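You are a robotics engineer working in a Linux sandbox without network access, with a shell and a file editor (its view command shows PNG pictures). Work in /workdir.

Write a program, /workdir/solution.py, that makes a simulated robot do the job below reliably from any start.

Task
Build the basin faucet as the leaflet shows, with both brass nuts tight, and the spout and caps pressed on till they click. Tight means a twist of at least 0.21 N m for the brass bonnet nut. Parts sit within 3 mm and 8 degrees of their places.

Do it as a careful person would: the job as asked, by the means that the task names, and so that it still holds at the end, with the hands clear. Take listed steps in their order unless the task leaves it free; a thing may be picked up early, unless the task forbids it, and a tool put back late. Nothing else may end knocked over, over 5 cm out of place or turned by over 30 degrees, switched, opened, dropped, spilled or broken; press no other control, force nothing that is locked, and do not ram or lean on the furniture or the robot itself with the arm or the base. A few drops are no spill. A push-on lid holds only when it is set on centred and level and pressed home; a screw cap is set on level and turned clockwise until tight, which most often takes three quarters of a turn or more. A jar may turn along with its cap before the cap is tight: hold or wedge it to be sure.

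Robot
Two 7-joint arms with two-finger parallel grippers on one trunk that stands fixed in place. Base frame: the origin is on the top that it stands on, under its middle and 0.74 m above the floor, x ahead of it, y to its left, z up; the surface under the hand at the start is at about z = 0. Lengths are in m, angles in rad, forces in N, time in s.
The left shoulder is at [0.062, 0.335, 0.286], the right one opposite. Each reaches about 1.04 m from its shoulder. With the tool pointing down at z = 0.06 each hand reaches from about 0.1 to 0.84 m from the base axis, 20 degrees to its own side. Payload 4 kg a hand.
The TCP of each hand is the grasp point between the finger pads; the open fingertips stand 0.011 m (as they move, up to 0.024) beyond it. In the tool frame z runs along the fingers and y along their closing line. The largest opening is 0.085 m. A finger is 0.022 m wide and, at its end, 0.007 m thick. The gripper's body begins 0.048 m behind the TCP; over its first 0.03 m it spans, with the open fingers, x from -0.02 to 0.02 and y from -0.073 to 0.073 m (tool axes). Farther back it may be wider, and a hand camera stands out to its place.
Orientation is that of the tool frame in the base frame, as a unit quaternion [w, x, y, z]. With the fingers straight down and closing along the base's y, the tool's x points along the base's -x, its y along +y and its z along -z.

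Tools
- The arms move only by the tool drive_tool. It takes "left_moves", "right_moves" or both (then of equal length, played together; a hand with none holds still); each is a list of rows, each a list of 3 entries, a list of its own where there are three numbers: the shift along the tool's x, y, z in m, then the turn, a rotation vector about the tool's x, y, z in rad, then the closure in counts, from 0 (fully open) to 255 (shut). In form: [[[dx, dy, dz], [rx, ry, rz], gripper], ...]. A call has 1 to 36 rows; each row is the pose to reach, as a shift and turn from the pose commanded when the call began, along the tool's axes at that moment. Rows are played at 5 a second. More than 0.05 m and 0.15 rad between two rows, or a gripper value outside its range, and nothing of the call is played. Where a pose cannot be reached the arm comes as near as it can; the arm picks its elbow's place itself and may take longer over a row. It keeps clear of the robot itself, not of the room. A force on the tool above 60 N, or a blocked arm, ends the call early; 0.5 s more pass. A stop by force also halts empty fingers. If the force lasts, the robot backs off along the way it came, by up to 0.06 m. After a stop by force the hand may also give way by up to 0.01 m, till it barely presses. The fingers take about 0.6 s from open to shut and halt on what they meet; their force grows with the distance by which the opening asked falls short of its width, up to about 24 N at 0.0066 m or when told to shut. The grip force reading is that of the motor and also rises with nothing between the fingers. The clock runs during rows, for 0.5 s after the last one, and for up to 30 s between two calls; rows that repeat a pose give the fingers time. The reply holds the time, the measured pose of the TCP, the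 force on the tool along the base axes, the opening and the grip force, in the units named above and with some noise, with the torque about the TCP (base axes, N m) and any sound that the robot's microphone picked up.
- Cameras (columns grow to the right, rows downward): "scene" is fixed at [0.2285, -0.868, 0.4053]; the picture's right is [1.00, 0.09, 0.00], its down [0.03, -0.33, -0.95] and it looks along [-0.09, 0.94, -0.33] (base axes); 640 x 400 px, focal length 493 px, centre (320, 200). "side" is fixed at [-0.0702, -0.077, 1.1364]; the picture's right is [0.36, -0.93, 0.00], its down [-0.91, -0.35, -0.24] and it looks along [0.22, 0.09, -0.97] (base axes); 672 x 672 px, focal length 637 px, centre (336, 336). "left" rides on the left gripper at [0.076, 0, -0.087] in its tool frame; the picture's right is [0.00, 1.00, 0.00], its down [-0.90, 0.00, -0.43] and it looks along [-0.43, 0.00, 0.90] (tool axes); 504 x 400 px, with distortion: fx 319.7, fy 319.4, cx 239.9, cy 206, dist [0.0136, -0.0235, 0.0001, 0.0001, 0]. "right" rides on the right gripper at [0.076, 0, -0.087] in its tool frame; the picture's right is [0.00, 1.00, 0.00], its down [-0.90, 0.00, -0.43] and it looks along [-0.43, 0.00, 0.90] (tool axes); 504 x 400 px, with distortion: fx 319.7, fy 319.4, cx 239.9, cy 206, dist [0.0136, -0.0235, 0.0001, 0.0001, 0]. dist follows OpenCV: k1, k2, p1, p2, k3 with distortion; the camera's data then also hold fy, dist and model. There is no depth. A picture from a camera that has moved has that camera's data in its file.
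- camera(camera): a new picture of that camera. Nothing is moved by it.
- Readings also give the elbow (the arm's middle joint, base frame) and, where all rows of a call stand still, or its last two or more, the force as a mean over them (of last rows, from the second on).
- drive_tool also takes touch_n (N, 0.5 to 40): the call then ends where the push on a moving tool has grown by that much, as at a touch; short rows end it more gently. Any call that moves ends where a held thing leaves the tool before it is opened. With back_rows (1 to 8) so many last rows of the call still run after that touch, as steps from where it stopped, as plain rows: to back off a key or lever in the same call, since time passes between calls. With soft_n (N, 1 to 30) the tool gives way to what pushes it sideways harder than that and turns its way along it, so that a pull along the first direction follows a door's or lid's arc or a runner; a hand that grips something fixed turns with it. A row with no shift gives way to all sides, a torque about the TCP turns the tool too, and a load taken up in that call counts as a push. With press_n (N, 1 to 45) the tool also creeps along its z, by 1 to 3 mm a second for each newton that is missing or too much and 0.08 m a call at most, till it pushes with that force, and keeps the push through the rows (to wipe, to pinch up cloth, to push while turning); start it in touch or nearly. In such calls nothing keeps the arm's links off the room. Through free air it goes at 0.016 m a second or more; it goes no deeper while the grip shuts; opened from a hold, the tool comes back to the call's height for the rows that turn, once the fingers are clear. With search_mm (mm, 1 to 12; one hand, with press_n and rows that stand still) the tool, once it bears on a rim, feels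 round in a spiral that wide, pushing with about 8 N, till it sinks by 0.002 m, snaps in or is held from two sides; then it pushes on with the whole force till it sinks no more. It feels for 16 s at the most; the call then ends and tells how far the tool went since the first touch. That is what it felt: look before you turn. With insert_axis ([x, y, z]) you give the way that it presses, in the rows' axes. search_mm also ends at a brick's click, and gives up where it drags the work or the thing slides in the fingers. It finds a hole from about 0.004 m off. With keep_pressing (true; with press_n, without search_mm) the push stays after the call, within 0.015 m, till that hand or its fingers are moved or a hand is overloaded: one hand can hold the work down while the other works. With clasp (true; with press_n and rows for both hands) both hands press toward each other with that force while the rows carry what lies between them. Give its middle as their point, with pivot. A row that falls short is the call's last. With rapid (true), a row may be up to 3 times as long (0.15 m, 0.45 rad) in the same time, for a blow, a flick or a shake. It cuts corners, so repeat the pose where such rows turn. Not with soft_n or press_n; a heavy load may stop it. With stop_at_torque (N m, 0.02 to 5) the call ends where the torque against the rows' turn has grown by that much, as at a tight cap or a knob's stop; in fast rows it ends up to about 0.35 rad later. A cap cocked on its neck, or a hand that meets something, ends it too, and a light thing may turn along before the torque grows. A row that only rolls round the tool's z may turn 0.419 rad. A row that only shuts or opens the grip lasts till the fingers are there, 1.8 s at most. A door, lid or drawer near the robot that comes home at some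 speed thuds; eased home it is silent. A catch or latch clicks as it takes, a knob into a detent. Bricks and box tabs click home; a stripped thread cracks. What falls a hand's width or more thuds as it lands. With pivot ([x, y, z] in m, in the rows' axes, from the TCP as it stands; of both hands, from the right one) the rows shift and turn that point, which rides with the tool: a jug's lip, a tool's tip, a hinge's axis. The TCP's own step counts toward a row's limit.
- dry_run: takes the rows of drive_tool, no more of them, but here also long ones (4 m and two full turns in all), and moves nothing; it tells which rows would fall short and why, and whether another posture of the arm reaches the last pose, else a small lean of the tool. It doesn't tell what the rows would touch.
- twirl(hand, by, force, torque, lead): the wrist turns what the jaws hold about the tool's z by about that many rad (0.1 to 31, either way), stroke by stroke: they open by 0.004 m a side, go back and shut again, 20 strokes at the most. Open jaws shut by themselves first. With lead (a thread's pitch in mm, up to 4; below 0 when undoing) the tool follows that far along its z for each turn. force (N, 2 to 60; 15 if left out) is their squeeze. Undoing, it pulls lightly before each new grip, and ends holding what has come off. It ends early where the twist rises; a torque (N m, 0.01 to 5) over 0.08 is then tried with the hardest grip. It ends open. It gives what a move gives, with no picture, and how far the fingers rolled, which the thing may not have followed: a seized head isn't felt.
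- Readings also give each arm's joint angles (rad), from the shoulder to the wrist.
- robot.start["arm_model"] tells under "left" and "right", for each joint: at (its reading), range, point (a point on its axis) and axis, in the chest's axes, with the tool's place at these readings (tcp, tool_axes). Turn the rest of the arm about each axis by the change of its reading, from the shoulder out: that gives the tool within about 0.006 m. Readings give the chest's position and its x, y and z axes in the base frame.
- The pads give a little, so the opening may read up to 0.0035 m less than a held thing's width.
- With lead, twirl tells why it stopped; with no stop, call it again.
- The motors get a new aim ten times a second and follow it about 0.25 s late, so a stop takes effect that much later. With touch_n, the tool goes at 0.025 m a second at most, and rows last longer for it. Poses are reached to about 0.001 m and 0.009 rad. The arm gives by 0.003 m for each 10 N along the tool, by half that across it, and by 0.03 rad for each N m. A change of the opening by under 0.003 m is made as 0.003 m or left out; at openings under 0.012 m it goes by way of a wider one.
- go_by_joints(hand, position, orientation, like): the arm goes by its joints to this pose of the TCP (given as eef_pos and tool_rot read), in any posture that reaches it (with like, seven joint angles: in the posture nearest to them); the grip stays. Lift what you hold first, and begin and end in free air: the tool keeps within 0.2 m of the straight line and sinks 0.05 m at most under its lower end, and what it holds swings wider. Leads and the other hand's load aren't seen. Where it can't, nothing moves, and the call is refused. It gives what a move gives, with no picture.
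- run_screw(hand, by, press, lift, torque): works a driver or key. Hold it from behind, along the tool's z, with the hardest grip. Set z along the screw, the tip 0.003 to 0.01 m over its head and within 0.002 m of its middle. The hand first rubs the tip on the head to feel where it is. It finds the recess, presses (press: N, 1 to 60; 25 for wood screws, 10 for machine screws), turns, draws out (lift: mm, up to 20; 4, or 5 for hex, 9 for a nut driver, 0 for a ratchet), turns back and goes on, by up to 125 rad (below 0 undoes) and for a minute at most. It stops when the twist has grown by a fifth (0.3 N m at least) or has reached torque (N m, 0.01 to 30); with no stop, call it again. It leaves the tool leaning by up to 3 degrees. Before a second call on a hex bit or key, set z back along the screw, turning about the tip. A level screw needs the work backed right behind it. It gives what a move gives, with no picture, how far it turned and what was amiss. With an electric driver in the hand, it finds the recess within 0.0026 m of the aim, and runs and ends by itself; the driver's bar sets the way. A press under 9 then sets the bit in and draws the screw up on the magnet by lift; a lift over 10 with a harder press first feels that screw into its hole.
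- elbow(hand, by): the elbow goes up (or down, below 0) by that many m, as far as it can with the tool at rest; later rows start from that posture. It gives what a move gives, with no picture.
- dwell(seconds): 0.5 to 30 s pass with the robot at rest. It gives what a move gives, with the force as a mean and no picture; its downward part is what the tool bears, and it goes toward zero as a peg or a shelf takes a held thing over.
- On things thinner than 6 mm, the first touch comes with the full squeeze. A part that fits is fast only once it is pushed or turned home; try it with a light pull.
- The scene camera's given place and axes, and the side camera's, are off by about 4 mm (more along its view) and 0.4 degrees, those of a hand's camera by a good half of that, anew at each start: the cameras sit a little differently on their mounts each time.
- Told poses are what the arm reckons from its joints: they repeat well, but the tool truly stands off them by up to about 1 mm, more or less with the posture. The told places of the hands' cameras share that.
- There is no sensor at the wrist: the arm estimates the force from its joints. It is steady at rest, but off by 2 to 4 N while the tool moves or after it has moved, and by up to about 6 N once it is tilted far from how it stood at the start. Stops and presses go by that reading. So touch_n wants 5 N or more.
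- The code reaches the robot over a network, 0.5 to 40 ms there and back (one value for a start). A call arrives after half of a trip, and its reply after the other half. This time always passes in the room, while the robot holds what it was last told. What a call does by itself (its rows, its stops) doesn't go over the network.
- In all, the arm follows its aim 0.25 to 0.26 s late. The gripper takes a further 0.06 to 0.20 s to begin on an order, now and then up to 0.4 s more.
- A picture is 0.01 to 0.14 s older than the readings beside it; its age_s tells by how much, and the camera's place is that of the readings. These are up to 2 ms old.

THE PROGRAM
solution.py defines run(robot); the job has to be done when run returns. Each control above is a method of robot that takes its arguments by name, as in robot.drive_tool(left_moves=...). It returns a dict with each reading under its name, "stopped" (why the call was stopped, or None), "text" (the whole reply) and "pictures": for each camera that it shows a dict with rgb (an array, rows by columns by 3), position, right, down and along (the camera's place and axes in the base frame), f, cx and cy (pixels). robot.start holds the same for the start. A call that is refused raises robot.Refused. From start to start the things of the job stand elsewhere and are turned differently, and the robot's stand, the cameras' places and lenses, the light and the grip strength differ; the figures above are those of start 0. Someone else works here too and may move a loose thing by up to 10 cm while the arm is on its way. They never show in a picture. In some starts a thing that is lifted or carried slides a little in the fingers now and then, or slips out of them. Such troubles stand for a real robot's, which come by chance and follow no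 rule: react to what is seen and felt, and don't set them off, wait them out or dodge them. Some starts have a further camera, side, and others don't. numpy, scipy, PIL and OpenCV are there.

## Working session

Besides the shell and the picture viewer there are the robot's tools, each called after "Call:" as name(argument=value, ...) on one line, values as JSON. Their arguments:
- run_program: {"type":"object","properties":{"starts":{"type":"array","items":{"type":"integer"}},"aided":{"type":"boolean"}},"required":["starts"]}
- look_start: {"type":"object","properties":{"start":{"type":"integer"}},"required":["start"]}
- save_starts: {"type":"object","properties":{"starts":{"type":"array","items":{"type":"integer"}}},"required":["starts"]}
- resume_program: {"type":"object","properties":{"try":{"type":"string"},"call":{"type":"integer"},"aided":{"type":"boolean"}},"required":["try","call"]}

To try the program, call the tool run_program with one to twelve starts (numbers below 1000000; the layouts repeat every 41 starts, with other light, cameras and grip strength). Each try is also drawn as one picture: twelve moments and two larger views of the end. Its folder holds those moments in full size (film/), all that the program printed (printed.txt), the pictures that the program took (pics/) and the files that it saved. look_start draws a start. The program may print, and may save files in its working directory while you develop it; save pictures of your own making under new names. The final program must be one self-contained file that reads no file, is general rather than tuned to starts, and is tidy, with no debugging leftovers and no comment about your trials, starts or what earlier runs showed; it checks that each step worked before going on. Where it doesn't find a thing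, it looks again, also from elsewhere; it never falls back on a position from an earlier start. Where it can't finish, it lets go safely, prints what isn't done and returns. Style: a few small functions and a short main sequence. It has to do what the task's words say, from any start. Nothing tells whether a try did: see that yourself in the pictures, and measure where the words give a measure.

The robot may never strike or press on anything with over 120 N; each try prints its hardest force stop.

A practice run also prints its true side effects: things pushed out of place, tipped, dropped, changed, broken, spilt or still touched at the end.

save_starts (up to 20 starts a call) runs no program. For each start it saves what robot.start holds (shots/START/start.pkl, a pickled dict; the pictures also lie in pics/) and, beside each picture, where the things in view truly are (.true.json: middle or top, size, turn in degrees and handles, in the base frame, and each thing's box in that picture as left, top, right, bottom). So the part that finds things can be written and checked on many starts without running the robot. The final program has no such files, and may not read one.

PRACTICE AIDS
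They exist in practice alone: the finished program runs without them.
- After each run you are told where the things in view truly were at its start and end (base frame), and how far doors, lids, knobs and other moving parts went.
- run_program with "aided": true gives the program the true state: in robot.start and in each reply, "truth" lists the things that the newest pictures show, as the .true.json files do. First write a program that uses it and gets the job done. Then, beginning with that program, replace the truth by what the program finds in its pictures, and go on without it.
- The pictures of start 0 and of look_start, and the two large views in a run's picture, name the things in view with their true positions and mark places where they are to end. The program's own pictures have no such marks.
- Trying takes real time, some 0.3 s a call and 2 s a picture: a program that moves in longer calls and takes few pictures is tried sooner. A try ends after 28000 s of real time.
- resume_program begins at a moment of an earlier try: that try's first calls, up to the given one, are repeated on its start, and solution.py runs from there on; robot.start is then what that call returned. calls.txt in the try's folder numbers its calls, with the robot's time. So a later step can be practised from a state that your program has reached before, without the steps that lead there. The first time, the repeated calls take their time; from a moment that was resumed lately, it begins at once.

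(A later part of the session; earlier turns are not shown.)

```bash
cd /workdir && cat src/e_finding.py src/f_planning.py
```

```text
# ---------------------------------------------------------------- finding things on the table

class Plan:
    """A rectangle of the table as seen from straight above, in square cells."""

    def __init__(self, low, high, cell):
        self.low, self.cell = np.array(low[:2]), cell
        self.size = np.rint((high[:2] - self.low) / cell).astype(int)

    def cells(self, points):
        return tuple(np.rint(np.clip((points[:, :2] - self.low) / self.cell, 0, self.size - 1)).astype(int).T)

    def places(self, cells):
        return np.column_stack([self.low + self.cell * np.column_stack(cells), 0 * cells[0]])

    def widened(self, image, by):
        return cv2.dilate(image, cv2.getStructuringElement(cv2.MORPH_ELLIPSE, (2 * round(by / self.cell) + 1,) * 2))

    def drawn(self, view, image, height):
        """An image over a view, laid on the level plane at that height."""
        plane = [[0, self.cell, self.low[0]], [self.cell, 0, self.low[1]], [0, 0, height], [0, 0, 1]]
        return cv2.warpPerspective(np.uint8(image * view.clear), view.lens @ inverse(view.camera)[:3] @ plane,
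                                   self.size[::-1].tolist(), flags=cv2.WARP_INVERSE_MAP | cv2.INTER_LINEAR)

    def share(self, views, paint, height):
        """How well a paint fits at that height, as a mean of the views."""
        total = sum(self.drawn(view, view.paints[..., PAINTS.index(paint)], height) / 255 for view in views)
        return np.float32(total / (0.25 + sum(self.drawn(view, 1, height) for view in views)))


ROOM = Plan((-0.2, -0.95), (1.2, 0.95), 2 * MM)
FAINT = 0.12  # the mark under which a sighting counts for nothing


def likely_poses(views, plan, shape, lay, yaws, count):
    """Where a shape, laid so and turned by one of the yaws, fits the plan views best."""
    skin, normals, paints = skin_of(placed(shape, lay), 1.5 * MM)
    top = (normals[:, 2] > 0.5) & in_sight(placed(shape, lay), skin, 9 * Z)
    patches = {paint: skin[top & (paints == paint)] for paint in set(paints[top])}
    shares = {paint: plan.share(views, paint, patch[:, 2].mean()) for paint, patch in patches.items()}
    grounds = [worth * plan.share(views, paint, skin[top, 2].mean()) for paint, worth in GROUNDS.items() if paint not in paints]
    bulky = plan.widened(1 - plan.widened(np.uint8(grounds[0] > 0.5), 0.06), 0.065)
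    half = np.full(2, plan.cell * (np.linalg.norm(skin[:, :2], axis=1).max() // plan.cell + 6))
    window, peaks = Plan(-half, half, plan.cell), []
    for yaw in yaws:
        fit, whole = 1, np.zeros(window.size, np.float32)
        for paint, patch in patches.items():
            stencil = 0 * whole
            stencil[window.cells(carry(pose(turn=yaw * Z), patch))] = 1
            fit, whole = fit * cv2.filter2D(shares[paint], -1, stencil / stencil.sum()), np.maximum(whole, stencil)
        ring = plan.widened(whole, 12 * MM) - plan.widened(whole, 3 * MM)
        fit *= cv2.filter2D(np.max(grounds, axis=0), -1, ring / ring.sum()) ** 2 * (1 - bulky)
        cells = np.nonzero((fit >= cv2.dilate(fit, np.ones((15, 15)))) & (fit > max(0.005, fit.max() / 4)))
        peaks += [(fit, yaw, place) for fit, place in zip(fit[cells], plan.places(cells))]
    kept = []
    for _, yaw, place in sorted(peaks, key=lambda peak: -peak[0])[:200]:
        if all(np.linalg.norm(place - other) > 0.7 * half[0] or abs(wrapped(yaw - turned)) > 2 for turned, other in kept):
            kept.append((yaw, place))
    return [pose(place, yaw * Z) @ lay for yaw, place in kept[:count]]


def best_views(views, place, count=3):
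    showing = [view for view in views if view.clear[view.cells(place)]]
    return sorted(showing, key=lambda view: np.linalg.norm(view.camera[:3, 3] - place))[:count]


def match(views, shape, T, slack, rounds, **sight):
    """The pose about T at which a shape fits best, found by ever closer tries, and its marks."""
    dice = np.random.default_rng(0)
    for scale in [*0.6 ** np.arange(rounds), 0]:
        changes = dice.normal(size=(160 if scale else 1, 6)) * scale @ slack
        sights = [Sight(view, placed(shape, T), **sight) for view in views]
        middle = np.mean([solid.frame[:3, 3] for solid in placed(shape, T)], axis=0)
        moves = pose(middle) @ poses(changes[:, :3], changes[:, 3:]) @ pose(-middle)
        marks = sum((sight.rate(moves) * sight.share for sight in sights), 0 * changes[:, :3])
        best = changes[np.argsort(-marks.sum(axis=1))[:4]].mean(axis=0)
        T = nudged(pose(middle), best) @ pose(-middle) @ T
    return T, marks[0] / max(sum(sight.share for sight in sights), 0.6)


def resting(shape, turn):
    """The pose of a shape that is turned so and lies on the table, its middle over the origin."""
    skin = next(skin_of(placed(shape, pose(turn=turn)), 2 * MM))
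    return pose(-np.array([*(skin.min(axis=0) + skin.max(axis=0))[:2] / 2, skin[:, 2].min()]), turn)


def lays_of(kind, fallen):
    """How a kind of thing may rest, as poses and yaws: as it is laid out, or else fallen."""
    if fallen or kind is SPOUT:
        return [(resting(kind.shape, turn), np.radians(ROUND)) for turn in SIDEWAYS[2:3 + (kind is SPOUT)]]
    return [(resting(kind.shape, 0 * Z), np.radians({RACK: range(0, 360, 10), STAND: ROUND, HANDLE: ROUND[:6]}.get(kind, [0])))]


def rating(views, shape, T, **sight):
    return match(views, shape, T, np.eye(6), 0, **sight)[1]


def sighted(views, kind, T):
    """The part that a thing of this kind near T turns out to be in the views, with its mark."""
    views, lying = best_views(views, T[:3, 3]), int(T[2, 2] < 0.95)
    shape = kind.shape[1:] if kind is ROD and not lying else kind.shape  # of the upright rod, only the knob shows well
    spin = 7 * (lying or kind in (HANDLE, RACK, STAND))
    T = match(views, shape, T, play((4, 4, 5 * lying), (8 * lying, 8 * lying, spin)), 3 + 2 * lying)[0]
    T = refine(views, shape, T, play((1, 1, lying), (lying, lying, spin / 4)), (2, 1.5))
    if kind in CARTRIDGES:
        T = max((T @ pose(turn=angle * Z) for angle in np.radians(range(-42, 43, 6))), key=lambda T: rating(views, shape, T)[0])
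    edges, paints, around = rating(views, shape, T)
    return Part(kind, T, (edges + 0.3) * paints * around ** 2)


def overlap(a, b):
    """Whether much of one of two shapes lies within the other."""
    return any(inside(one, next(skin_of(other, 6 * MM)), 4 * MM).mean() > 0.4 for one, other in ((a, b), (b, a)))


def find_parts(views, plan, kinds, known, fallen=False):
    """The parts of these kinds that fit the views best and don't stand where known shapes do."""
    sightings = [sighted(views, kind, T) for kind in dict.fromkeys(kinds) for lay, yaws in lays_of(kind, fallen)
                 for T in likely_poses(views, plan, kind.shape, lay, yaws, 2 + 2 * kinds.count(kind))]
    places = []
    for part in sorted(sightings, key=lambda part: -part.mark):
        if part.mark > FAINT and not any(overlap(part.solids, shape) for shape in known):
            near = [place for place in places if apart(place[0].pose, part.pose) < 0.2]
            same = next((place for place in near if overlap(part.solids, place[0].solids)), None)
            places.append([part]) if same is None else same.append(part)
    choices = [[next((part for part in place if part.kind is kind), Part(kind, None)) for place in places] for kind in kinds]
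    worth = np.reshape([max(part.mark - FAINT, 0) for row in choices for part in row], (len(kinds), len(places)))
    return [choices[i][j] for i, j in zip(*linear_sum_assignment(-worth)) if worth[i, j]]


def find_body(views):
    """The body's pose, from its size, its edges and its red and blue dots."""
    blobs = cv2.erode(np.uint8(ROOM.share(views, "table", 0.01) < 0.5), np.ones((29, 29)))
    _, labels, stats, _ = cv2.connectedComponentsWithStats(blobs)
    found = []
    for label in np.flatnonzero(abs(stats[:, cv2.CC_STAT_AREA] - 5000) < 4000):
        middle, sides, degrees = cv2.minAreaRect(ROOM.places(np.nonzero(labels == label))[:, :2].astype(np.float32))
        near = best_views(views, np.array([*middle, 0]))
        for yaw in np.radians(degrees + 90 * (sides[0] > sides[1]) + np.array([0, 180])):
            T, marks = match(near, BODY, pose((*middle, 0), yaw * Z) @ pose(8 * MM * X), play((12, 12, 0), (0, 0, 4)), 5)
            found.append((marks[0] + match(near, DOTS, T, play((2, 2, 0), (0, 0, 0)), 1)[1][1], T))
    if not any(mark > 0.6 for mark, _ in found):
        raise Trouble("the faucet's body isn't seen")
    return max(found, key=lambda fit: fit[0])[1]


def carve(views, known, back):
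    """How high other things than the known may stand on each cell: up to where a view sees the table behind.

    The leaflet leans the way of back, and what lies beyond the table's edge counts as wall.
    """
    def covered(height):
        return np.max([ROOM.drawn(view, view.paints[..., 0], height) for view in views], axis=0) < 150

    hidden = [np.uint8(view.silhouette([solid for shape in known for solid in shape], 4)) for view in views]
    explained, open_to_view = (np.max([ROOM.drawn(view, mask == wanted, 0) for view, mask in zip(views, hidden)], axis=0)
                               for wanted in (1, 0))
    ground = np.uint8(covered(3 * MM) & (explained <= open_to_view))
    leaflet = ROOM.widened(np.uint8(cv2.blur(ROOM.share(views, "chrome", 0.05), (41, 41)) > 0.5), 0.05)
    heights, standing = np.zeros(ROOM.size, np.float32), ground
    for height in np.arange(0.012, 0.3, 0.012):
        heights[standing > 0] = height
        foot = np.roll(ground, np.rint(back[:2] * height / 1.45 / ROOM.cell).astype(int), axis=(0, 1))
        standing = standing & covered(height) & (foot | ~leaflet)
    _, labels, stats, _ = cv2.connectedComponentsWithStats(cv2.erode(1 - ground, np.ones((5, 5))))
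    outline = cv2.convexHull(cv2.findNonZero(np.uint8(labels == 1 + stats[1:, cv2.CC_STAT_AREA].argmax())))
    heights[ROOM.widened(cv2.fillConvexPoly(0 * ground, outline, 1), 0.02) == 0] = 2
    heights[:ROOM.cells(np.zeros((1, 3)))[0][0]] = 0.1
    return heights


# ---------------------------------------------------------------- planning moves

STAND_OFF = pose(-0.09 * Z)  # from a grip to where the hand's camera looks at it
PLAY = 14 * MM  # by which the open fingers are wider than a part
HAND_POINTS = next(skin_of(HAND, 10 * MM))
LINK_RING = 0.045 * np.vstack([np.eye(3), -np.eye(3)])


@functools.cache
def finger_points(opening):
    points, normals, _ = skin_of(fingers(opening), 3 * MM)
    return points[normals[:, 2] > -0.5]


def relief(shapes):
    """The heights of some shapes over the cells of the room."""
    heights = np.zeros(ROOM.size, np.float32)
    rims = [next(edges_of([solid], 9 * Z, 2 * MM)) for shape in shapes for solid in shape]
    for rim in sorted(rims, key=lambda rim: rim[:, 2].max()):
        cv2.fillConvexPoly(heights, cv2.convexHull(np.column_stack(ROOM.cells(rim)[::-1])), rim[:, 2].max())
    return heights


class Clearance:
    """What the arms have to keep clear of."""

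    def __init__(self, bench, without=None):
        self.near = np.maximum(bench.other_things, relief(bench.shapes(without)))
        self.far = ROOM.widened(self.near, 12 * MM)

    @staticmethod
    def under(heights, points, margin):
        return np.count_nonzero(points[:, 2] < heights[ROOM.cells(points)] + margin)

    def allows(self, arm, angles, wide_points=np.empty((0, 3))):
        """Whether the hand, the arm and more points of the tool frame stay well clear in a posture."""
        tool, joints = arm.chain(angles)
        links = (np.linspace(joints[3], joints[5], 9)[:, None] + LINK_RING).reshape(-1, 3)
        return not self.under(self.far, np.vstack([carry(tool, HAND_POINTS), links, carry(tool, wide_points)]), 8 * MM)

    def cost(self, arm, tool, opening):
        """How awkward a pose of the hand is; infinite where it or the ways out of it aren't free."""
        points = carry(tool, finger_points(opening))
        if self.under(self.near, points, 0.8 * MM):
            return np.inf
        postures = [arm.posture(T) for T in (tool, tool @ STAND_OFF, shifted(tool, 0.1 * Z))]
        if any(angles is None or not self.allows(arm, angles) for angles in postures):
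            return np.inf
        strain = max(max(0.35 - arm.leeway(angles), 0.7 - abs(angles[3]), 0.25 - abs(angles[5]), 0) for angles in postures)
        crowding = self.under(self.far, points, 0.8 * MM) / 400
        return 1.5 * angle_between(tool[:3, 2], -Z) + strain + crowding + 0.01 * abs(postures[0] - arm.angles).sum()

    def grips(self, arm, kind, T, slant):
        """The free grips at a slant on a part at T, after their costs."""
        level = [grip for grip in grips_of(kind, slant) if abs((T @ grip)[2, 1]) < 0.14 and (T @ grip)[2, 2] < 0]
        costs = [self.cost(arm, T @ grip, kind.width * MM + PLAY) for grip in level]
        return [(cost, grip) for cost, grip in zip(costs, level) if cost < np.inf]


@functools.cache
def grips_of(kind, slant):
    """Poses of the tool in a part's frame that hold it at a slant (degrees) to its axis."""
    slant, width = np.radians(slant), kind.width * MM
    middle = (kind.tips + 11 * abs(np.sin(slant)) + 4 * np.cos(slant)) * MM
    grips = [pose(middle * Z, spin * Z) @ pose(turn=(np.pi + slant) * Y) @ pose((4 * MM - fingertip(width)) * Z)
             for spin in np.radians(kind.spins)]
    points = np.vstack([finger_points(width + PLAY), HAND_POINTS])
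    return [grip for grip in grips if not inside(kind.shape, carry(grip, points), 1.5 * MM).any()]


def slants(most):
    return sorted(range(-most, most + 1, 8), key=abs)


def cheapest(options, count=1):
    return sorted(options, key=lambda option: option[0])[:count]


@dataclass
class Way:
    """How a part is taken and where it goes: by which arm, held as which kind, in which grip."""
    arm: Arm
    kind: Kind
    grip: np.ndarray
    goal: np.ndarray
    then: "Way" = None  # how it is taken again there


def direct_way(bench, part, goal, most_slant):
    """The best way to take a part to the goal in one grip, or None."""
    clearance, best = Clearance(bench, part), (np.inf, None)
    for slant, arm in itertools.product(slants(most_slant), bench.arms):
        if 1.5 * abs(np.radians(slant)) < best[0]:
            for cost, grip in cheapest(clearance.grips(arm, part.kind, part.pose, slant)):
                for more, end in cheapest(clearance.grips(arm, part.kind, goal, slant)):
                    best, = cheapest([best, (cost + more, Way(arm, part.kind, grip, goal @ end @ inverse(grip)))])
    return best[1]


def way_by_table(bench, part, goal):
    """A way to take a part to a free place on the table from which it can go to the goal, or None."""
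    for place in free_places(bench, part):
        then = direct_way(bench, Part(part.kind, place), goal, part.kind.slant)
        way = then and direct_way(bench, part, place, 56)
        if way:
            return replace(way, then=then)


def way_by_both_hands(bench, part, goal):
    """A way to lift a part with one hand and to pass it to the other, which can take it to the goal; or None."""
    clearance, kind, low, options = Clearance(bench, part), part.kind, BY_THE_SIDE.get(part.kind, part.kind), []
    reaching = np.vstack([finger_points(kind.width * MM + PLAY), HAND_POINTS])
    for giver, taker in itertools.permutations(bench.arms):
        picks = [option for slant in range(0, 181, 9) for sign in (-1, 1) for option in clearance.grips(giver, low, part.pose, sign * slant)]
        puts = [option for slant in slants(kind.slant) for option in clearance.grips(taker, kind, goal, slant)]
        options += [(cost + more, giver, pick, taker, put)
                    for (cost, pick), (more, put) in itertools.product(cheapest(picks, 12), cheapest(puts, 6))
                    if not inside(placed(HAND + fingers(low.width * MM + PLAY), pick), carry(put, reaching), 3 * MM).any()]
    for _, giver, pick, taker, put in cheapest(options, 12):
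        for _, place in cheapest(meeting_places(clearance, giver, pick, taker, put)):
            return Way(giver, low, pick, place, Way(taker, kind, put, goal))


def meeting_places(clearance, giver, pick, taker, put):
    """Poses in the air, after their costs, where both hands can hold a part, each coming from its own side."""
    across = unit(put[:3, 2] - pick[:3, 2]) * giver.mirror[1]
    up = -unit(put[:3, 2] + pick[:3, 2] + 1e-3 * put[:3, 0])
    for x, z, pitch, yaw in itertools.product((0.36, 0.46), (0.25, 0.33), (0, -0.4, -0.8), (0, -0.4, 0.4)):
        place = pose((x, 0, z), yaw * Z) @ pose(turn=pitch * Y) @ inverse(pose_of_axes(0 * Z, np.cross(across, up), across, up))
        cost = clearance.cost(giver, place @ pick, FULL_OPENING) + clearance.cost(taker, place @ put, FULL_OPENING)
        if cost < np.inf:
            yield cost + abs(yaw), place


def choose_way(bench, part, goal):
    indirect = way_by_table if part.pose[2, 2] > 0.7 else way_by_both_hands
    way = direct_way(bench, part, goal, part.kind.slant) or indirect(bench, part, goal)
    if way is None:
        raise Trouble(f"the {part.kind.name} can't be reached")
    return way


def travel(bench, arm, tool):
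    """Takes a hand to a pose by the lowest free way, with the other one out of it if that is empty."""
    for other in bench.arms:
        if other is not arm and tool is not arm.rest and not other.load and apart(other.tool, other.rest) > 0.01:
            travel(bench, other, other.rest)
    if alike(arm.aim, tool, 5 * MM, 0.05):
        return arm.reach(tool)
    clearance, points = Clearance(bench), finger_points(round(arm.opening, 3))[::5]
    if arm.load:
        points = np.vstack([points, next(skin_of(arm.load.solids, 6 * MM))])
    for rise, lift in sorted(itertools.product(np.arange(0, 0.3, 0.03), repeat=2), key=sum):
        first, last = shifted(arm.aim, lift * Z), shifted(tool, rise * Z)
        start, end = arm.posture(first) if lift else arm.angles, arm.posture(last)
        if start is None or end is None:
            continue
        way = np.linspace(start, end, int(abs(end - start).max() / 0.04) + 3)[1:-1]
        if all(clearance.allows(arm, angles, points) for angles in way[np.argsort(np.arange(len(way)) % 5)]):
            arm.reach(first)
            arm.swing(last, end)
            return arm.reach(tool)
    raise Trouble(f"the {arm.side} arm has no free way")


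def free_places(bench, part):
    """Poses on the bare table between the arms, the roomiest first."""
    room = cv2.distanceTransform(np.uint8(Clearance(bench, part).near == 0), cv2.DIST_L2, 5) * ROOM.cell
    places = np.array(list(itertools.product(np.arange(0.2, 0.62, 0.02), np.arange(-0.3, 0.31, 0.02), [0])))
    worth = np.minimum(room[ROOM.cells(places)], 0.06) - 0.1 * np.linalg.norm(places - 0.38 * X, axis=1)
    kept = []
    for place in places[np.argsort(-worth)[:120]]:
        if all(np.linalg.norm(place - other) > 0.07 for other in kept):
            kept.append(place)
    return [pose(place) for place in kept]
```

```bash
cd /workdir && cat src/g_bench.py src/h_job.py
```

```text
# ---------------------------------------------------------------- what is known of the table

SURVEY = [((0.38, 0.27), (0.16, 0.48), 85), ((0.45, 0.27), (0.45, 0.52), 85), ((0.57, 0.22), (0.70, 0.28), 85),
          ((0.57, 0.05), (0.78, 0.03), 85), ((0.53, 0.17), (0.42, 0.20), 45), ((0.38, 0.10), (0.22, 0.10), 85),
          ((0.36, 0.19), (0.20, 0.22), 20)]  # eye, target and opening (mm), for the left arm


class Bench:
    """The arms, the body, the loose and the fitted parts, and the heights of all other things."""

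    def __init__(self, robot):
        self.arms = [Arm(robot, side) for side in ("left", "right")]
        self.body, self.loose, self.fitted = None, [], []
        self.other_things, self.surveys = np.zeros(ROOM.size, np.float32), 0

    def fixed(self):
        body = [] if self.body is None else [placed(BODY, self.body)]
        return [POLE, *(arm.foot for arm in self.arms), *body, *(part.solids for part in self.fitted)]

    def shapes(self, without=None):
        return self.fixed() + [part.solids for part in self.loose if part is not without]

    def look_from(self, stations):
        """Pictures from those stations (arm, pose and opening) that can be reached."""
        for arm, tool, opening in stations:
            with contextlib.suppress(Trouble, arm.robot.Refused):
                travel(self, arm, tool)
                arm.set_fingers(opening)
                yield arm.look()

    def over_the_table(self):
        """Stations that show the whole table, each time from a little elsewhere."""
        aside = np.array([(0, 0, 0.52), (0.04, -0.03, 0.46), (-0.02, -0.02, 0.49)][self.surveys % 3])
        self.surveys += 1
        return [(arm, arm.aimed(((*eye, 0) + aside) * arm.mirror, (*target, 0) * arm.mirror, -Y), opening * MM)
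                for arm, (eye, target, opening) in itertools.product(self.arms, SURVEY)]

    @staticmethod
    def around(arm, place, slant=0.0):
        """Stations that show a place closely from four sides."""
        return [(arm, pose(place, spin * Z) @ pose(turn=(np.pi + slant) * Y) @ pose(-0.13 * Z), FULL_OPENING)
                for spin in np.radians([-135, -45, 45, 135])]

    def locate_body(self, views):
        """Finds the body, and the true places of the cameras on the hands; gives the closer views taken for it."""
        for arm in self.arms:
            calibrate_on_fingers(arm, [view for view in views if view.arm is arm])
        self.body = calibrate(self.arms, views, find_body(views))
        self.other_things = carve(views, self.shapes(), -self.body[:3, 0])
        closer = [view for arm in self.arms[::-1] for view in self.look_from(self.around(arm, self.body[:3, 3] + 0.05 * Z))]
        for _ in range(2):
            self.body = calibrate(self.arms, views + closer, self.body)
        return closer

    def survey(self):
        """Finds the body, if need be, and all that is still loose."""
        views = list(self.look_from(self.over_the_table()))
        if self.body is None:
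            views += self.locate_body(views)
        table = ROOM.places(np.nonzero(cv2.erode(ROOM.share(views, "table", 0), np.ones((15, 15))) > 0.5))
        plan = Plan(table.min(axis=0) - 0.03, table.max(axis=0) + 0.03, 3 * MM)
        wanted = [kind for kind, _ in STEPS[len(self.fitted):]]
        self.loose = find_parts(views, plan, [RACK, STAND, *(kind for kind in wanted if kind is not ROD)], self.fixed())
        rods = [sighted(views, ROD, part.pose @ pose(5 * MM * Z)) for part in self.loose if part.kind is RACK]
        self.loose += [rod for rod in rods if rod.mark > FAINT]
        for part in self.loose:
            if part.kind in wanted:
                wanted.remove(part.kind)
        self.loose += find_parts(views, plan, wanted, self.shapes(), fallen=True)
        self.other_things = carve(views, self.shapes(), -self.body[:3, 0])

    def loose_part(self, kind):
        """The best seen loose part of a kind."""
        parts = [part for part in self.loose if part.kind is kind]
        if not parts:
            raise Trouble(f"no {kind.name} is seen")
        return max(parts, key=lambda part: part.mark)

    def review(self, part, views):
        """Measures a loose part in close views, and seeks it there if it was moved."""
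        seen = sighted(views, part.kind, part.pose)
        if seen.mark < max(FAINT, part.mark / 2) and part.kind is not ROD:
            plan = Plan(part.pose[:3, 3] - 0.2, part.pose[:3, 3] + 0.2, 2 * MM)
            seen = max([seen, *(found for fallen in (False, True) for found in find_parts(
                views[-1:], plan, [part.kind], self.shapes(part), fallen))], key=lambda found: found.mark)
        if seen.mark < max(FAINT, part.mark / 3):
            raise Trouble(f"the {part.kind.name} is no longer where it was")
        part.pose = seen.pose


# ---------------------------------------------------------------- handling parts

def inspect(bench, part):
    """Measures a part that lies on its side from several sides; gives those views."""
    middle = next(skin_of(part.solids, 5 * MM)).mean(axis=0)
    arm = min(bench.arms, key=lambda arm: abs(np.linalg.norm((middle - arm.shoulder)[:2]) - 0.45))
    views = list(bench.look_from(bench.around(arm, middle + 0.02 * Z)))
    if views:
        bench.review(part, views)
    return views


def take(bench, part, goal):
    """Looks at a loose part and lifts it; gives the way on which it goes on."""
    for _ in range(4):
        views = inspect(bench, part) if part.pose[2, 2] < 0.95 else []
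        way = choose_way(bench, part, goal)
        arm, planned, opening = way.arm, part.pose @ way.grip, way.kind.width * MM + PLAY
        travel(bench, arm, planned @ STAND_OFF)
        arm.set_fingers(opening)
        bench.review(part, [*views, arm.look()])
        tool = part.pose @ way.grip
        if alike(tool, planned, 8 * MM, 0.2) and Clearance(bench, part).cost(arm, tool, opening) < np.inf:
            break
    else:
        raise Trouble(f"the {part.kind.name} doesn't stay put")
    grasp(arm, Part(way.kind, part.pose), way.grip)
    bench.loose.remove(part)
    arm.reach(shifted(arm.aim, 0.04 * Z), step=0.01)
    return way


def grasp(arm, part, grip):
    """Slides the open fingers over a part, shuts them on it and measures how it sits in them."""
    arm.engaged = part.pose
    arm.reach(part.pose @ grip @ pose(-0.035 * Z))
    arm.reach(part.pose @ grip, step=0.005, touch_n=8)
    arm.set_fingers(part.kind.squeeze * MM)
    arm.load = Part(part.kind, inverse(arm.tool) @ part.pose)
    arm.load.pose[1, 3] = inverse(grip)[1, 3]
    feel_load(arm, arm.look(), play((2, 0.2, 0.2), (0.3, 1, 2), arm.tool), gain=-1)


def let_go(arm):
    """Opens the fingers and backs away along them."""
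    arm.load = None
    arm.set_fingers(arm.opening + PLAY - 2 * MM)
    arm.move(arm.aim @ pose(-0.03 * Z), step=0.01)
    arm.move(arm.aim @ pose(-0.06 * Z))
    arm.engaged = None


def feel_load(arm, view, slack=None, gain=0.06, screens=()):
    """Makes sure that the part is in the fingers, and measures it anew if it fits better by gain elsewhere."""
    load, pads = arm.load, view.tool @ pose((fingertip(arm.opening) - 6 * MM) * Z)
    shape, sight = placed(load.kind.shape, inverse(pads) @ view.tool @ load.pose), {"held": True, "screens": screens}
    slack = play((0.8, 0.2, 2.5), (0.5, 3, 1), view.tool) if slack is None else slack
    found = refine([view], shape, match([view], shape, pads, slack, 4, **sight)[0], slack / 2, (2, 1.5, 1.5), **sight)
    before, after = (rating([view], shape, T, **sight) for T in (pads, found))
    if abs(arm.opening / MM - load.kind.width) > 2.5 or after[0] < 0.1 or after[1] < 0.15:
        arm.load = None
        raise Trouble(f"the fingers don't hold the {load.kind.name}")
    if (after - before).sum() > gain:
        load.pose = inverse(view.tool) @ found @ inverse(pads) @ view.tool @ load.pose


def body_in(bench, view, *others):
    """The body's pose as one view has it, with these parts and the fitted ones in the way."""
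    screens = [solid for part in (*others, *bench.fitted) for solid in part.solids]
    return refine([view], BODY, bench.body, play((1.5, 1.5, 0.5), (0.1, 0.1, 0.3)), screens=screens)


def line_up(bench, arm, goal):
    """Brings the held part right over its goal, by what the camera sees of both; gives the goal as seen."""
    kind = arm.load.kind
    rise = (kind.entry - kind.release) * MM
    travel(bench, arm, shifted(goal, (rise + 9 * MM) * Z) @ inverse(arm.load.pose))
    for look in range(4):
        view = arm.look()
        feel_load(arm, view)
        seen = body_in(bench, view, Part(kind, view.tool @ arm.load.pose)) @ inverse(bench.body) @ goal
        arm.move(shifted(seen, (rise + 3 * MM) * Z) @ inverse(arm.load.pose), step=0.004)
        if look and apart(view.tool @ arm.load.pose, seen) < 0.7 * MM:
            break
    return seen


def lower(arm, goal):
    """Lowers the held part as far as it goes without force; tells whether that is down to the goal."""
    arm.move(shifted(arm.aim, (goal - arm.aim @ arm.load.pose)[2, 3] * Z), step=0.003, touch_n=6)
    return (arm.tool @ arm.load.pose - goal)[2, 3] < (6 if arm.load.kind in CAPS else 2) * MM


def set_on(bench, arm, goal):
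    """Sets the held part on the body; gives the pose in which it went on."""
    kind = arm.load.kind
    for _ in range(4):
        seen = line_up(bench, arm, goal)
        down = lower(arm, seen)
        if kind is SEAT:
            feel_load(arm, arm.look(), screens=placed(BODY, bench.body))
            down = alike(arm.tool @ arm.load.pose, seen, 2 * MM, 0.12)
        elif not down:
            arm.stay(1, search_mm=3, **arm.pushing(9))
            down = lower(arm, seen)
        if down:
            return goal
        draw_out(arm)
        if kind in CARTRIDGES:  # its lugs may lie across the notches
            goal = min((goal @ pose(turn=turn * Z) for turn in (-np.pi / 2, np.pi / 2)),
                       key=lambda T: Clearance(bench).cost(arm, T @ inverse(arm.load.pose), arm.opening))
    raise Trouble(f"the {kind.name} doesn't go on")


def draw_out(arm):
    """Lifts the held part clear of where it goes in."""
    arm.move(shifted(arm.aim, max((arm.load.kind.entry + 9) * MM - (arm.aim @ arm.load.pose)[2, 3], 0) * Z), step=0.005)


def set_down(bench, arm, goal):
    """Puts the held part on the table."""
    part = Part(arm.load.kind, goal, 0.4)
    travel(bench, arm, shifted(goal, 0.025 * Z) @ inverse(arm.load.pose))
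    feel_load(arm, arm.look())
    arm.move(shifted(goal, 0.01 * Z) @ inverse(arm.load.pose), step=0.005, touch_n=8)
    arm.move(shifted(goal, -0.5 * MM * Z) @ inverse(arm.load.pose), step=0.002, touch_n=5)
    let_go(arm)
    bench.loose.append(part)
    return part


def hand_over(bench, giver, place, way):
    """Passes the held part to the other hand, at a place in the air."""
    travel(bench, giver, place @ inverse(giver.load.pose))
    near = giver.look()
    feel_load(giver, near)
    place = giver.tool @ giver.load.pose
    travel(bench, way.arm, place @ way.grip @ STAND_OFF)
    way.arm.set_fingers(way.kind.width * MM + PLAY)
    screens = placed(HAND + fingers(giver.opening), giver.tool)
    place = refine([near, way.arm.look()], way.kind.shape, place, play((1.5,) * 3, (2,) * 3), screens=screens)
    grasp(way.arm, Part(way.kind, place), way.grip)
    let_go(giver)
    travel(bench, giver, giver.rest)


def fetch(bench, kind, goal):
    """Gets a part into a hand that can take it to the goal; gives that way."""
    part = bench.loose_part(kind)
    for _ in range(3):
        way = take(bench, part, goal)
        if way.then is None:
            return way
        if way.goal[2, 3] > 0.1:
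            hand_over(bench, way.arm, way.goal, way.then)
            return way.then
        part = set_down(bench, way.arm, way.goal)
    raise Trouble(f"the {kind.name} can't be taken to its place")


def click_home(arm):
    for force in (10, 15, 20, 25):
        if not arm.clicked:
            arm.stay(6, **arm.pushing(force))
    if not arm.clicked:
        raise Trouble(f"the {arm.load.kind.name} didn't click")


def regrip(bench, part):
    """Takes a part on the body from straight above."""
    clearance = Clearance(bench, part)
    for _, arm, grip in cheapest((cost, arm, grip) for arm in bench.arms for cost, grip in clearance.grips(arm, part.kind, part.pose, 0)):
        travel(bench, arm, part.pose @ grip @ STAND_OFF)
        arm.set_fingers(part.kind.width * MM + PLAY)
        grasp(arm, Part(part.kind, body_in(bench, arm.look(), part) @ inverse(bench.body) @ part.pose), grip)
        return arm
    raise Trouble(f"the {part.kind.name} can't be reached from above")


def tighten(bench, arm, nut):
    if angle_between(arm.tool[:3, 2], -Z) > 0.05:
        let_go(arm)
        arm = regrip(bench, nut)
    arm.load = None
    twirl = functools.partial(arm.call, arm.robot.twirl, arm.aim, hand=arm.side, force=20, lead=1.5)
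    if not any("torque" in twirl(by=30, torque=0.3) for _ in range(4)):
        raise Trouble("the nut doesn't get tight")
    twirl(by=1, torque=0.4)
    return arm


def fit(bench, kind, spot):
    """One step of the leaflet."""
    way = fetch(bench, kind, bench.body @ pose(np.array([*spot, kind.release]) * MM))
    arm, way.arm.clicked = way.arm, False
    part = Part(kind, set_on(bench, arm, way.goal))
    if kind is NUT:
        arm = tighten(bench, arm, part)
    elif kind in (SPOUT, *CAPS):
        click_home(arm)
    let_go(arm)
    part.pose = shifted(part.pose, (kind.home - kind.release) * MM * Z)
    check(bench, arm, part)
    bench.fitted.append(part)


def check(bench, arm, part):
    arm.look()


def put_away(bench, arm):
    """Puts the held part back where it was, or else on a free place."""
    draw_out(arm)
    feel_load(arm, arm.look())
    clearance, yaws = Clearance(bench), np.radians(SQUARE)
    for goal in [arm.engaged, *(place @ pose(turn=yaw * Z) for place in free_places(bench, None) for yaw in yaws)]:
        if goal[2, 3] < 0.025 and clearance.cost(arm, goal @ inverse(arm.load.pose), arm.opening + PLAY) < np.inf:
            return set_down(bench, arm, goal)


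def free_hands(bench):
    """Leaves both hands empty and clear of the things."""
    for arm in sorted(bench.arms, key=lambda arm: arm.load is not None):
        for step in (lambda: arm.load and put_away(bench, arm), lambda: arm.engaged is not None and let_go(arm)):
            with contextlib.suppress(Trouble, arm.robot.Refused):
                step()


def run(robot):
    bench, troubles = Bench(robot), 0
    while len(bench.fitted) < len(STEPS) and troubles < 5:
        try:
            bench.survey()
            for kind, spot in STEPS[len(bench.fitted):]:
                fit(bench, kind, spot)
                troubles = 0
        except (Trouble, robot.Refused) as trouble:
            print("trouble:", trouble)
            troubles += 1
            free_hands(bench)
    for arm in bench.arms:
        with contextlib.suppress(Trouble, robot.Refused):
            travel(bench, arm, arm.rest)
    if len(bench.fitted) < len(STEPS):
        print("not done:", ", ".join(kind.name for kind, _ in STEPS[len(bench.fitted):]))
```

```bash
cd /workdir; cat dev/logwrap.py; cat tools/build.sh tools/tr.sh; ls runs | tail -30
```

```text
# ================================================================ DEV ONLY: logging
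import pickle as _pk, time as _tm, traceback as _tb
np.set_printoptions(precision=1, suppress=True, linewidth=250)
_LOG = open('log.txt', 'w'); _ST = dict(depth=0, clock=0, call=0, truth=None, stack=[], bench=None); _VIEWS = []; _CALLS = []
_NAMES = {'rubber seat': 'seat', 'red valve cartridge': 'red cartridge', 'blue valve cartridge': 'blue cartridge', 'brass bonnet nut': 'nut', 'chrome valve cover': 'cover', 'nylon bushing': 'bushing', 'chrome spout collar': 'collar', 'chrome spout': 'spout', 'cross handle': 'handle', 'red index cap': 'red cap', 'blue index cap': 'blue cap', 'drain lift rod': 'rod'}
def _log(*a):
    _LOG.write('%4d %6.1f ' % (_ST['call'], _ST['clock']) + ' ' * _ST['depth'] + ' '.join(map(str, a)) + '\n'); _LOG.flush()
def _err(part, T=None):
    T = part.pose if T is None else T
    pts = next(skin_of(placed(part.kind.shape, T), .002)); c = (pts.min(0) + pts.max(0)) / 2
    if part.kind.name != 'spout': c = carry(T, np.array([0, 0, (next(skin_of(part.kind.shape, .002))[:, 2].max()) / 2]))
    else: c = carry(T, np.array([.049, 0, .042]))
    ts = [t for t in _ST['truth'] or [] if _NAMES.get(t['name']) == part.kind.name]
    if not ts: return 'notruth'
    t = min(ts, key=lambda t: np.linalg.norm(t['centre'] - c))
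    return 'true-est %s yaw %s/%.0f tilt %s/%.0f' % ((t['centre'] - c) * 1e3, t['yaw'], np.degrees(bearing(T[:3, 0])), t['tilt'], np.degrees(angle_between(T[:3, 2], Z)))
class _Robot:
    def __init__(s, r): s.r = r; s.start = r.start; s.Refused = r.Refused
    def __getattr__(s, name):
        def call(**k):
            _ST['call'] += 1
            try: r = getattr(s.r, name)(**k)
            except s.Refused as e:
                _log('REFUSED', name, str(e)[:300], np.array(k.get('position', 0)) * 1e3); _CALLS.append((name, k, str(e))); _ST['call'] -= 1; raise
            _CALLS.append((name, k, {a: ({c: {x: y for x, y in p.items() if x != 'rgb'} for c, p in b.items()} if a == 'pictures' else b) for a, b in r.items()}))
            _ST['clock'] = r.get('clock', _ST['clock'])
            if name == 'camera': _ST['truth'] = r.get('truth'); _ST['pic'] = r['pictures'][k['camera']]; return r
            side = k.get('hand') or ('left' if 'left_moves' in k else 'right' if 'right_moves' in k else None)
            if side:
                heard = [l for l in r['text'].split('\n') if 'heard' in l or 'short' in l]
                rows = k.get(side + '_moves'); opt = {a: b for a, b in k.items() if a not in ('hand', 'position', 'orientation', 'like', 'insert_axis', side + '_moves')}
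                miss = 'miss %.1f dq %.2f' % (np.linalg.norm(np.subtract(r[side + '_eef_pos'], k['position'])) * 1e3, np.abs(np.subtract(r[side + '_joint angles'], k['like'])).max()) if 'like' in k else ''
                _log('.', name[:5], side[0], len(rows) if rows else '', np.array(rows[-1][0]) * 1e3 if rows else '', opt or '', '->', np.array(r[side + '_eef_pos']) * 1e3, 'F', np.array(r[side + '_force']), 'o %.1f' % (r[side + '_opening'] * 1e3), miss,
                     *(['STOP:', r['stopped']] if r['stopped'] else []), *heard, *([r.get('fingers rolled'), r.get('strokes'), np.array(r[side + '_torque']) * 100] if name == 'twirl' or 'stop_at_torque' in k else []))
            return r
        return call
def _wrap(name, before=None, after=None, owner=None):
    f = getattr(owner, name) if owner else globals()[name]
    def g(*a, **k):
        if before: _log(name, before(*a, **k))
        _ST['depth'] += 1; _ST['stack'].append(name); t = _tm.process_time()
        try: r = f(*a, **k)
        except Trouble as e: _log('TROUBLE in', name, e); raise
        finally: _ST['depth'] -= 1; _ST['stack'].pop()
        if after: _log(name + '=', after(r, *a, **k), 'cpu %.1f' % (_tm.process_time() - t))
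        return r
    setattr(owner, name, g) if owner else globals().__setitem__(name, g)
def _p(p): return None if p is None else (p.kind.name, p.kind.width, p.pose.copy(), p.mark)
_look = Arm.look
def _look2(arm):
    v = _look(arm); b = _ST['bench']; pic = dict(_ST['pic']); rgb = pic.pop('rgb')
    _VIEWS.append(dict(call=_ST['call'], stack=list(_ST['stack']), pic=pic, tool=v.tool, opening=v.opening, side=arm.side, mount=arm.mount, tint=arm.table_tint, truth=_ST['truth'], load=_p(arm.load), step=len(b.fitted)))
    v.index = len(_VIEWS) - 1
    return v
Arm.look = _look2
_init = Bench.__init__
def _init2(s, robot): _init(s, robot); _ST['bench'] = s
Bench.__init__ = _init2
def _note(view, **k): _VIEWS[view.index].update(k); return 'v%d' % view.index
def _way(w): return None if w is None else '%s slant %.0f goal %s' % (w.arm.side, np.degrees(angle_between(w.grip[:3, 2], -Z)), w.goal[:3, 3] * 1e3) + (' THEN ' + _way(w.then) if w.then else '')
def _surveyed(r, b):
    _ST.setdefault('surveys', []).append(dict(body=b.body, loose=[_p(p) for p in b.loose], other=b.other_things.astype(np.float16), mounts={a.side: a.mount for a in b.arms}))
    keep = _ST['truth']; _ST['truth'] = [t for v in _VIEWS[-22:] for t in v['truth'] or []]
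    s = 'body %s yaw %.1f ' % (b.body[:3, 3] * 1e3, np.degrees(bearing(b.body[:3, 0]))) + ''.join('\n      %s %s %.2f %s' % (p.kind.name, p.pose[:3, 3] * 1e3, p.mark, _err(p)) for p in b.loose); _ST['truth'] = keep
    return s
_wrap('survey', lambda b: '', _surveyed, Bench)
_wrap('review', None, lambda r, b, p, vs: ' '.join(_note(v, part=_p(p)) for v in vs) + ' %s %s' % (p.pose[:3, 3] * 1e3, _err(p)), Bench)
_sighted = sighted
def sighted(*a, **k):
    r = _sighted(*a, **k)
    if _ST['stack'][-1:] == ['review']: _log('sighted', r.kind.name, r.pose[:3, 3] * 1e3, '%.2f' % r.mark)
    return r
_wrap('fit', lambda b, k, s: '=========== %d %s %s' % (len(b.fitted), k.name, s))
_wrap('choose_way', None, lambda r, *a: _way(r))
_wrap('feel_load', None, lambda r, arm, v, *a, **k: _note(v, felt=_p(arm.load)) + ' %s %s %s' % (arm.load.pose[:3, 3] * 1e3, np.degrees(arm.load.pose[:2, 2]), _err(arm.load, v.tool @ arm.load.pose)))
_wrap('body_in', None, lambda r, b, v, *a: _note(v, body=r) + ' %s %.2f' % ((r - b.body)[:3, 3] * 1e3, np.degrees(turn_of(inverse(b.body) @ r)[2])))
_wrap('check', None, lambda r, b, arm, p: _VIEWS[-1].update(part=_p(p)) or 'v%d %s' % (len(_VIEWS) - 1, _err(p)))
for _n in ('take', 'grasp', 'let_go', 'line_up', 'set_on', 'set_down', 'hand_over', 'click_home', 'regrip', 'tighten', 'free_hands', 'put_away', 'inspect'):
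    if _n in globals(): _wrap(_n, lambda *a, **k: '')
_run = run
def run(robot):
    try: _run(_Robot(robot))
    except Exception: _log(_tb.format_exc()); print(_tb.format_exc()[-600:])
    finally:
        b = _ST['bench']; _log('END')
        _pk.dump(dict(calls=_CALLS, views=_VIEWS, surveys=_ST.get('surveys'), start={k: v for k, v in robot.start.items() if k != 'pictures'}, told={a.side: a.told_mount for a in b.arms}, fitted=[_p(p) for p in b.fitted]), open('views.pkl', 'wb'))
#!/bin/bash
# build.sh [dev]
cd /workdir; cat src/*.py > solution.py
[ "$1" = dev ] && cat dev/logwrap.py >> solution.py
python -c "import ast;ast.parse(open('solution.py').read())" && wc -l solution.py
#!/bin/bash
# tr.sh RUN START [before] [after] [nth]: log around nth trouble
f=runs/$1_start$2/log.txt; n=$(grep -n "TROUBLE in fit\|REFUSED" $f | sed -n "${5:-1}p" | cut -d: -f1)
echo "--- $f"; sed -n "$((n-${3:-12})),$((n+${4:-2}))p" $f | sed 's/; the commanded pose.*//; s/  */ /g; s/\[ /[/g' | cut -c1-190
016_start47
016_start48
016_start49
016_start54
016_start55
016_start57
016_start60
016_start65
016_start68
016_start72
016_start76
017_start0
017_start44
017_start57
017_start72
018_start0
019_start100
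019_start101
019_start102
019_start103
019_start104
019_start105
019_start106
019_start107
019_start108
019_start109
019_start110
019_start111
020_start101
020_start110
```

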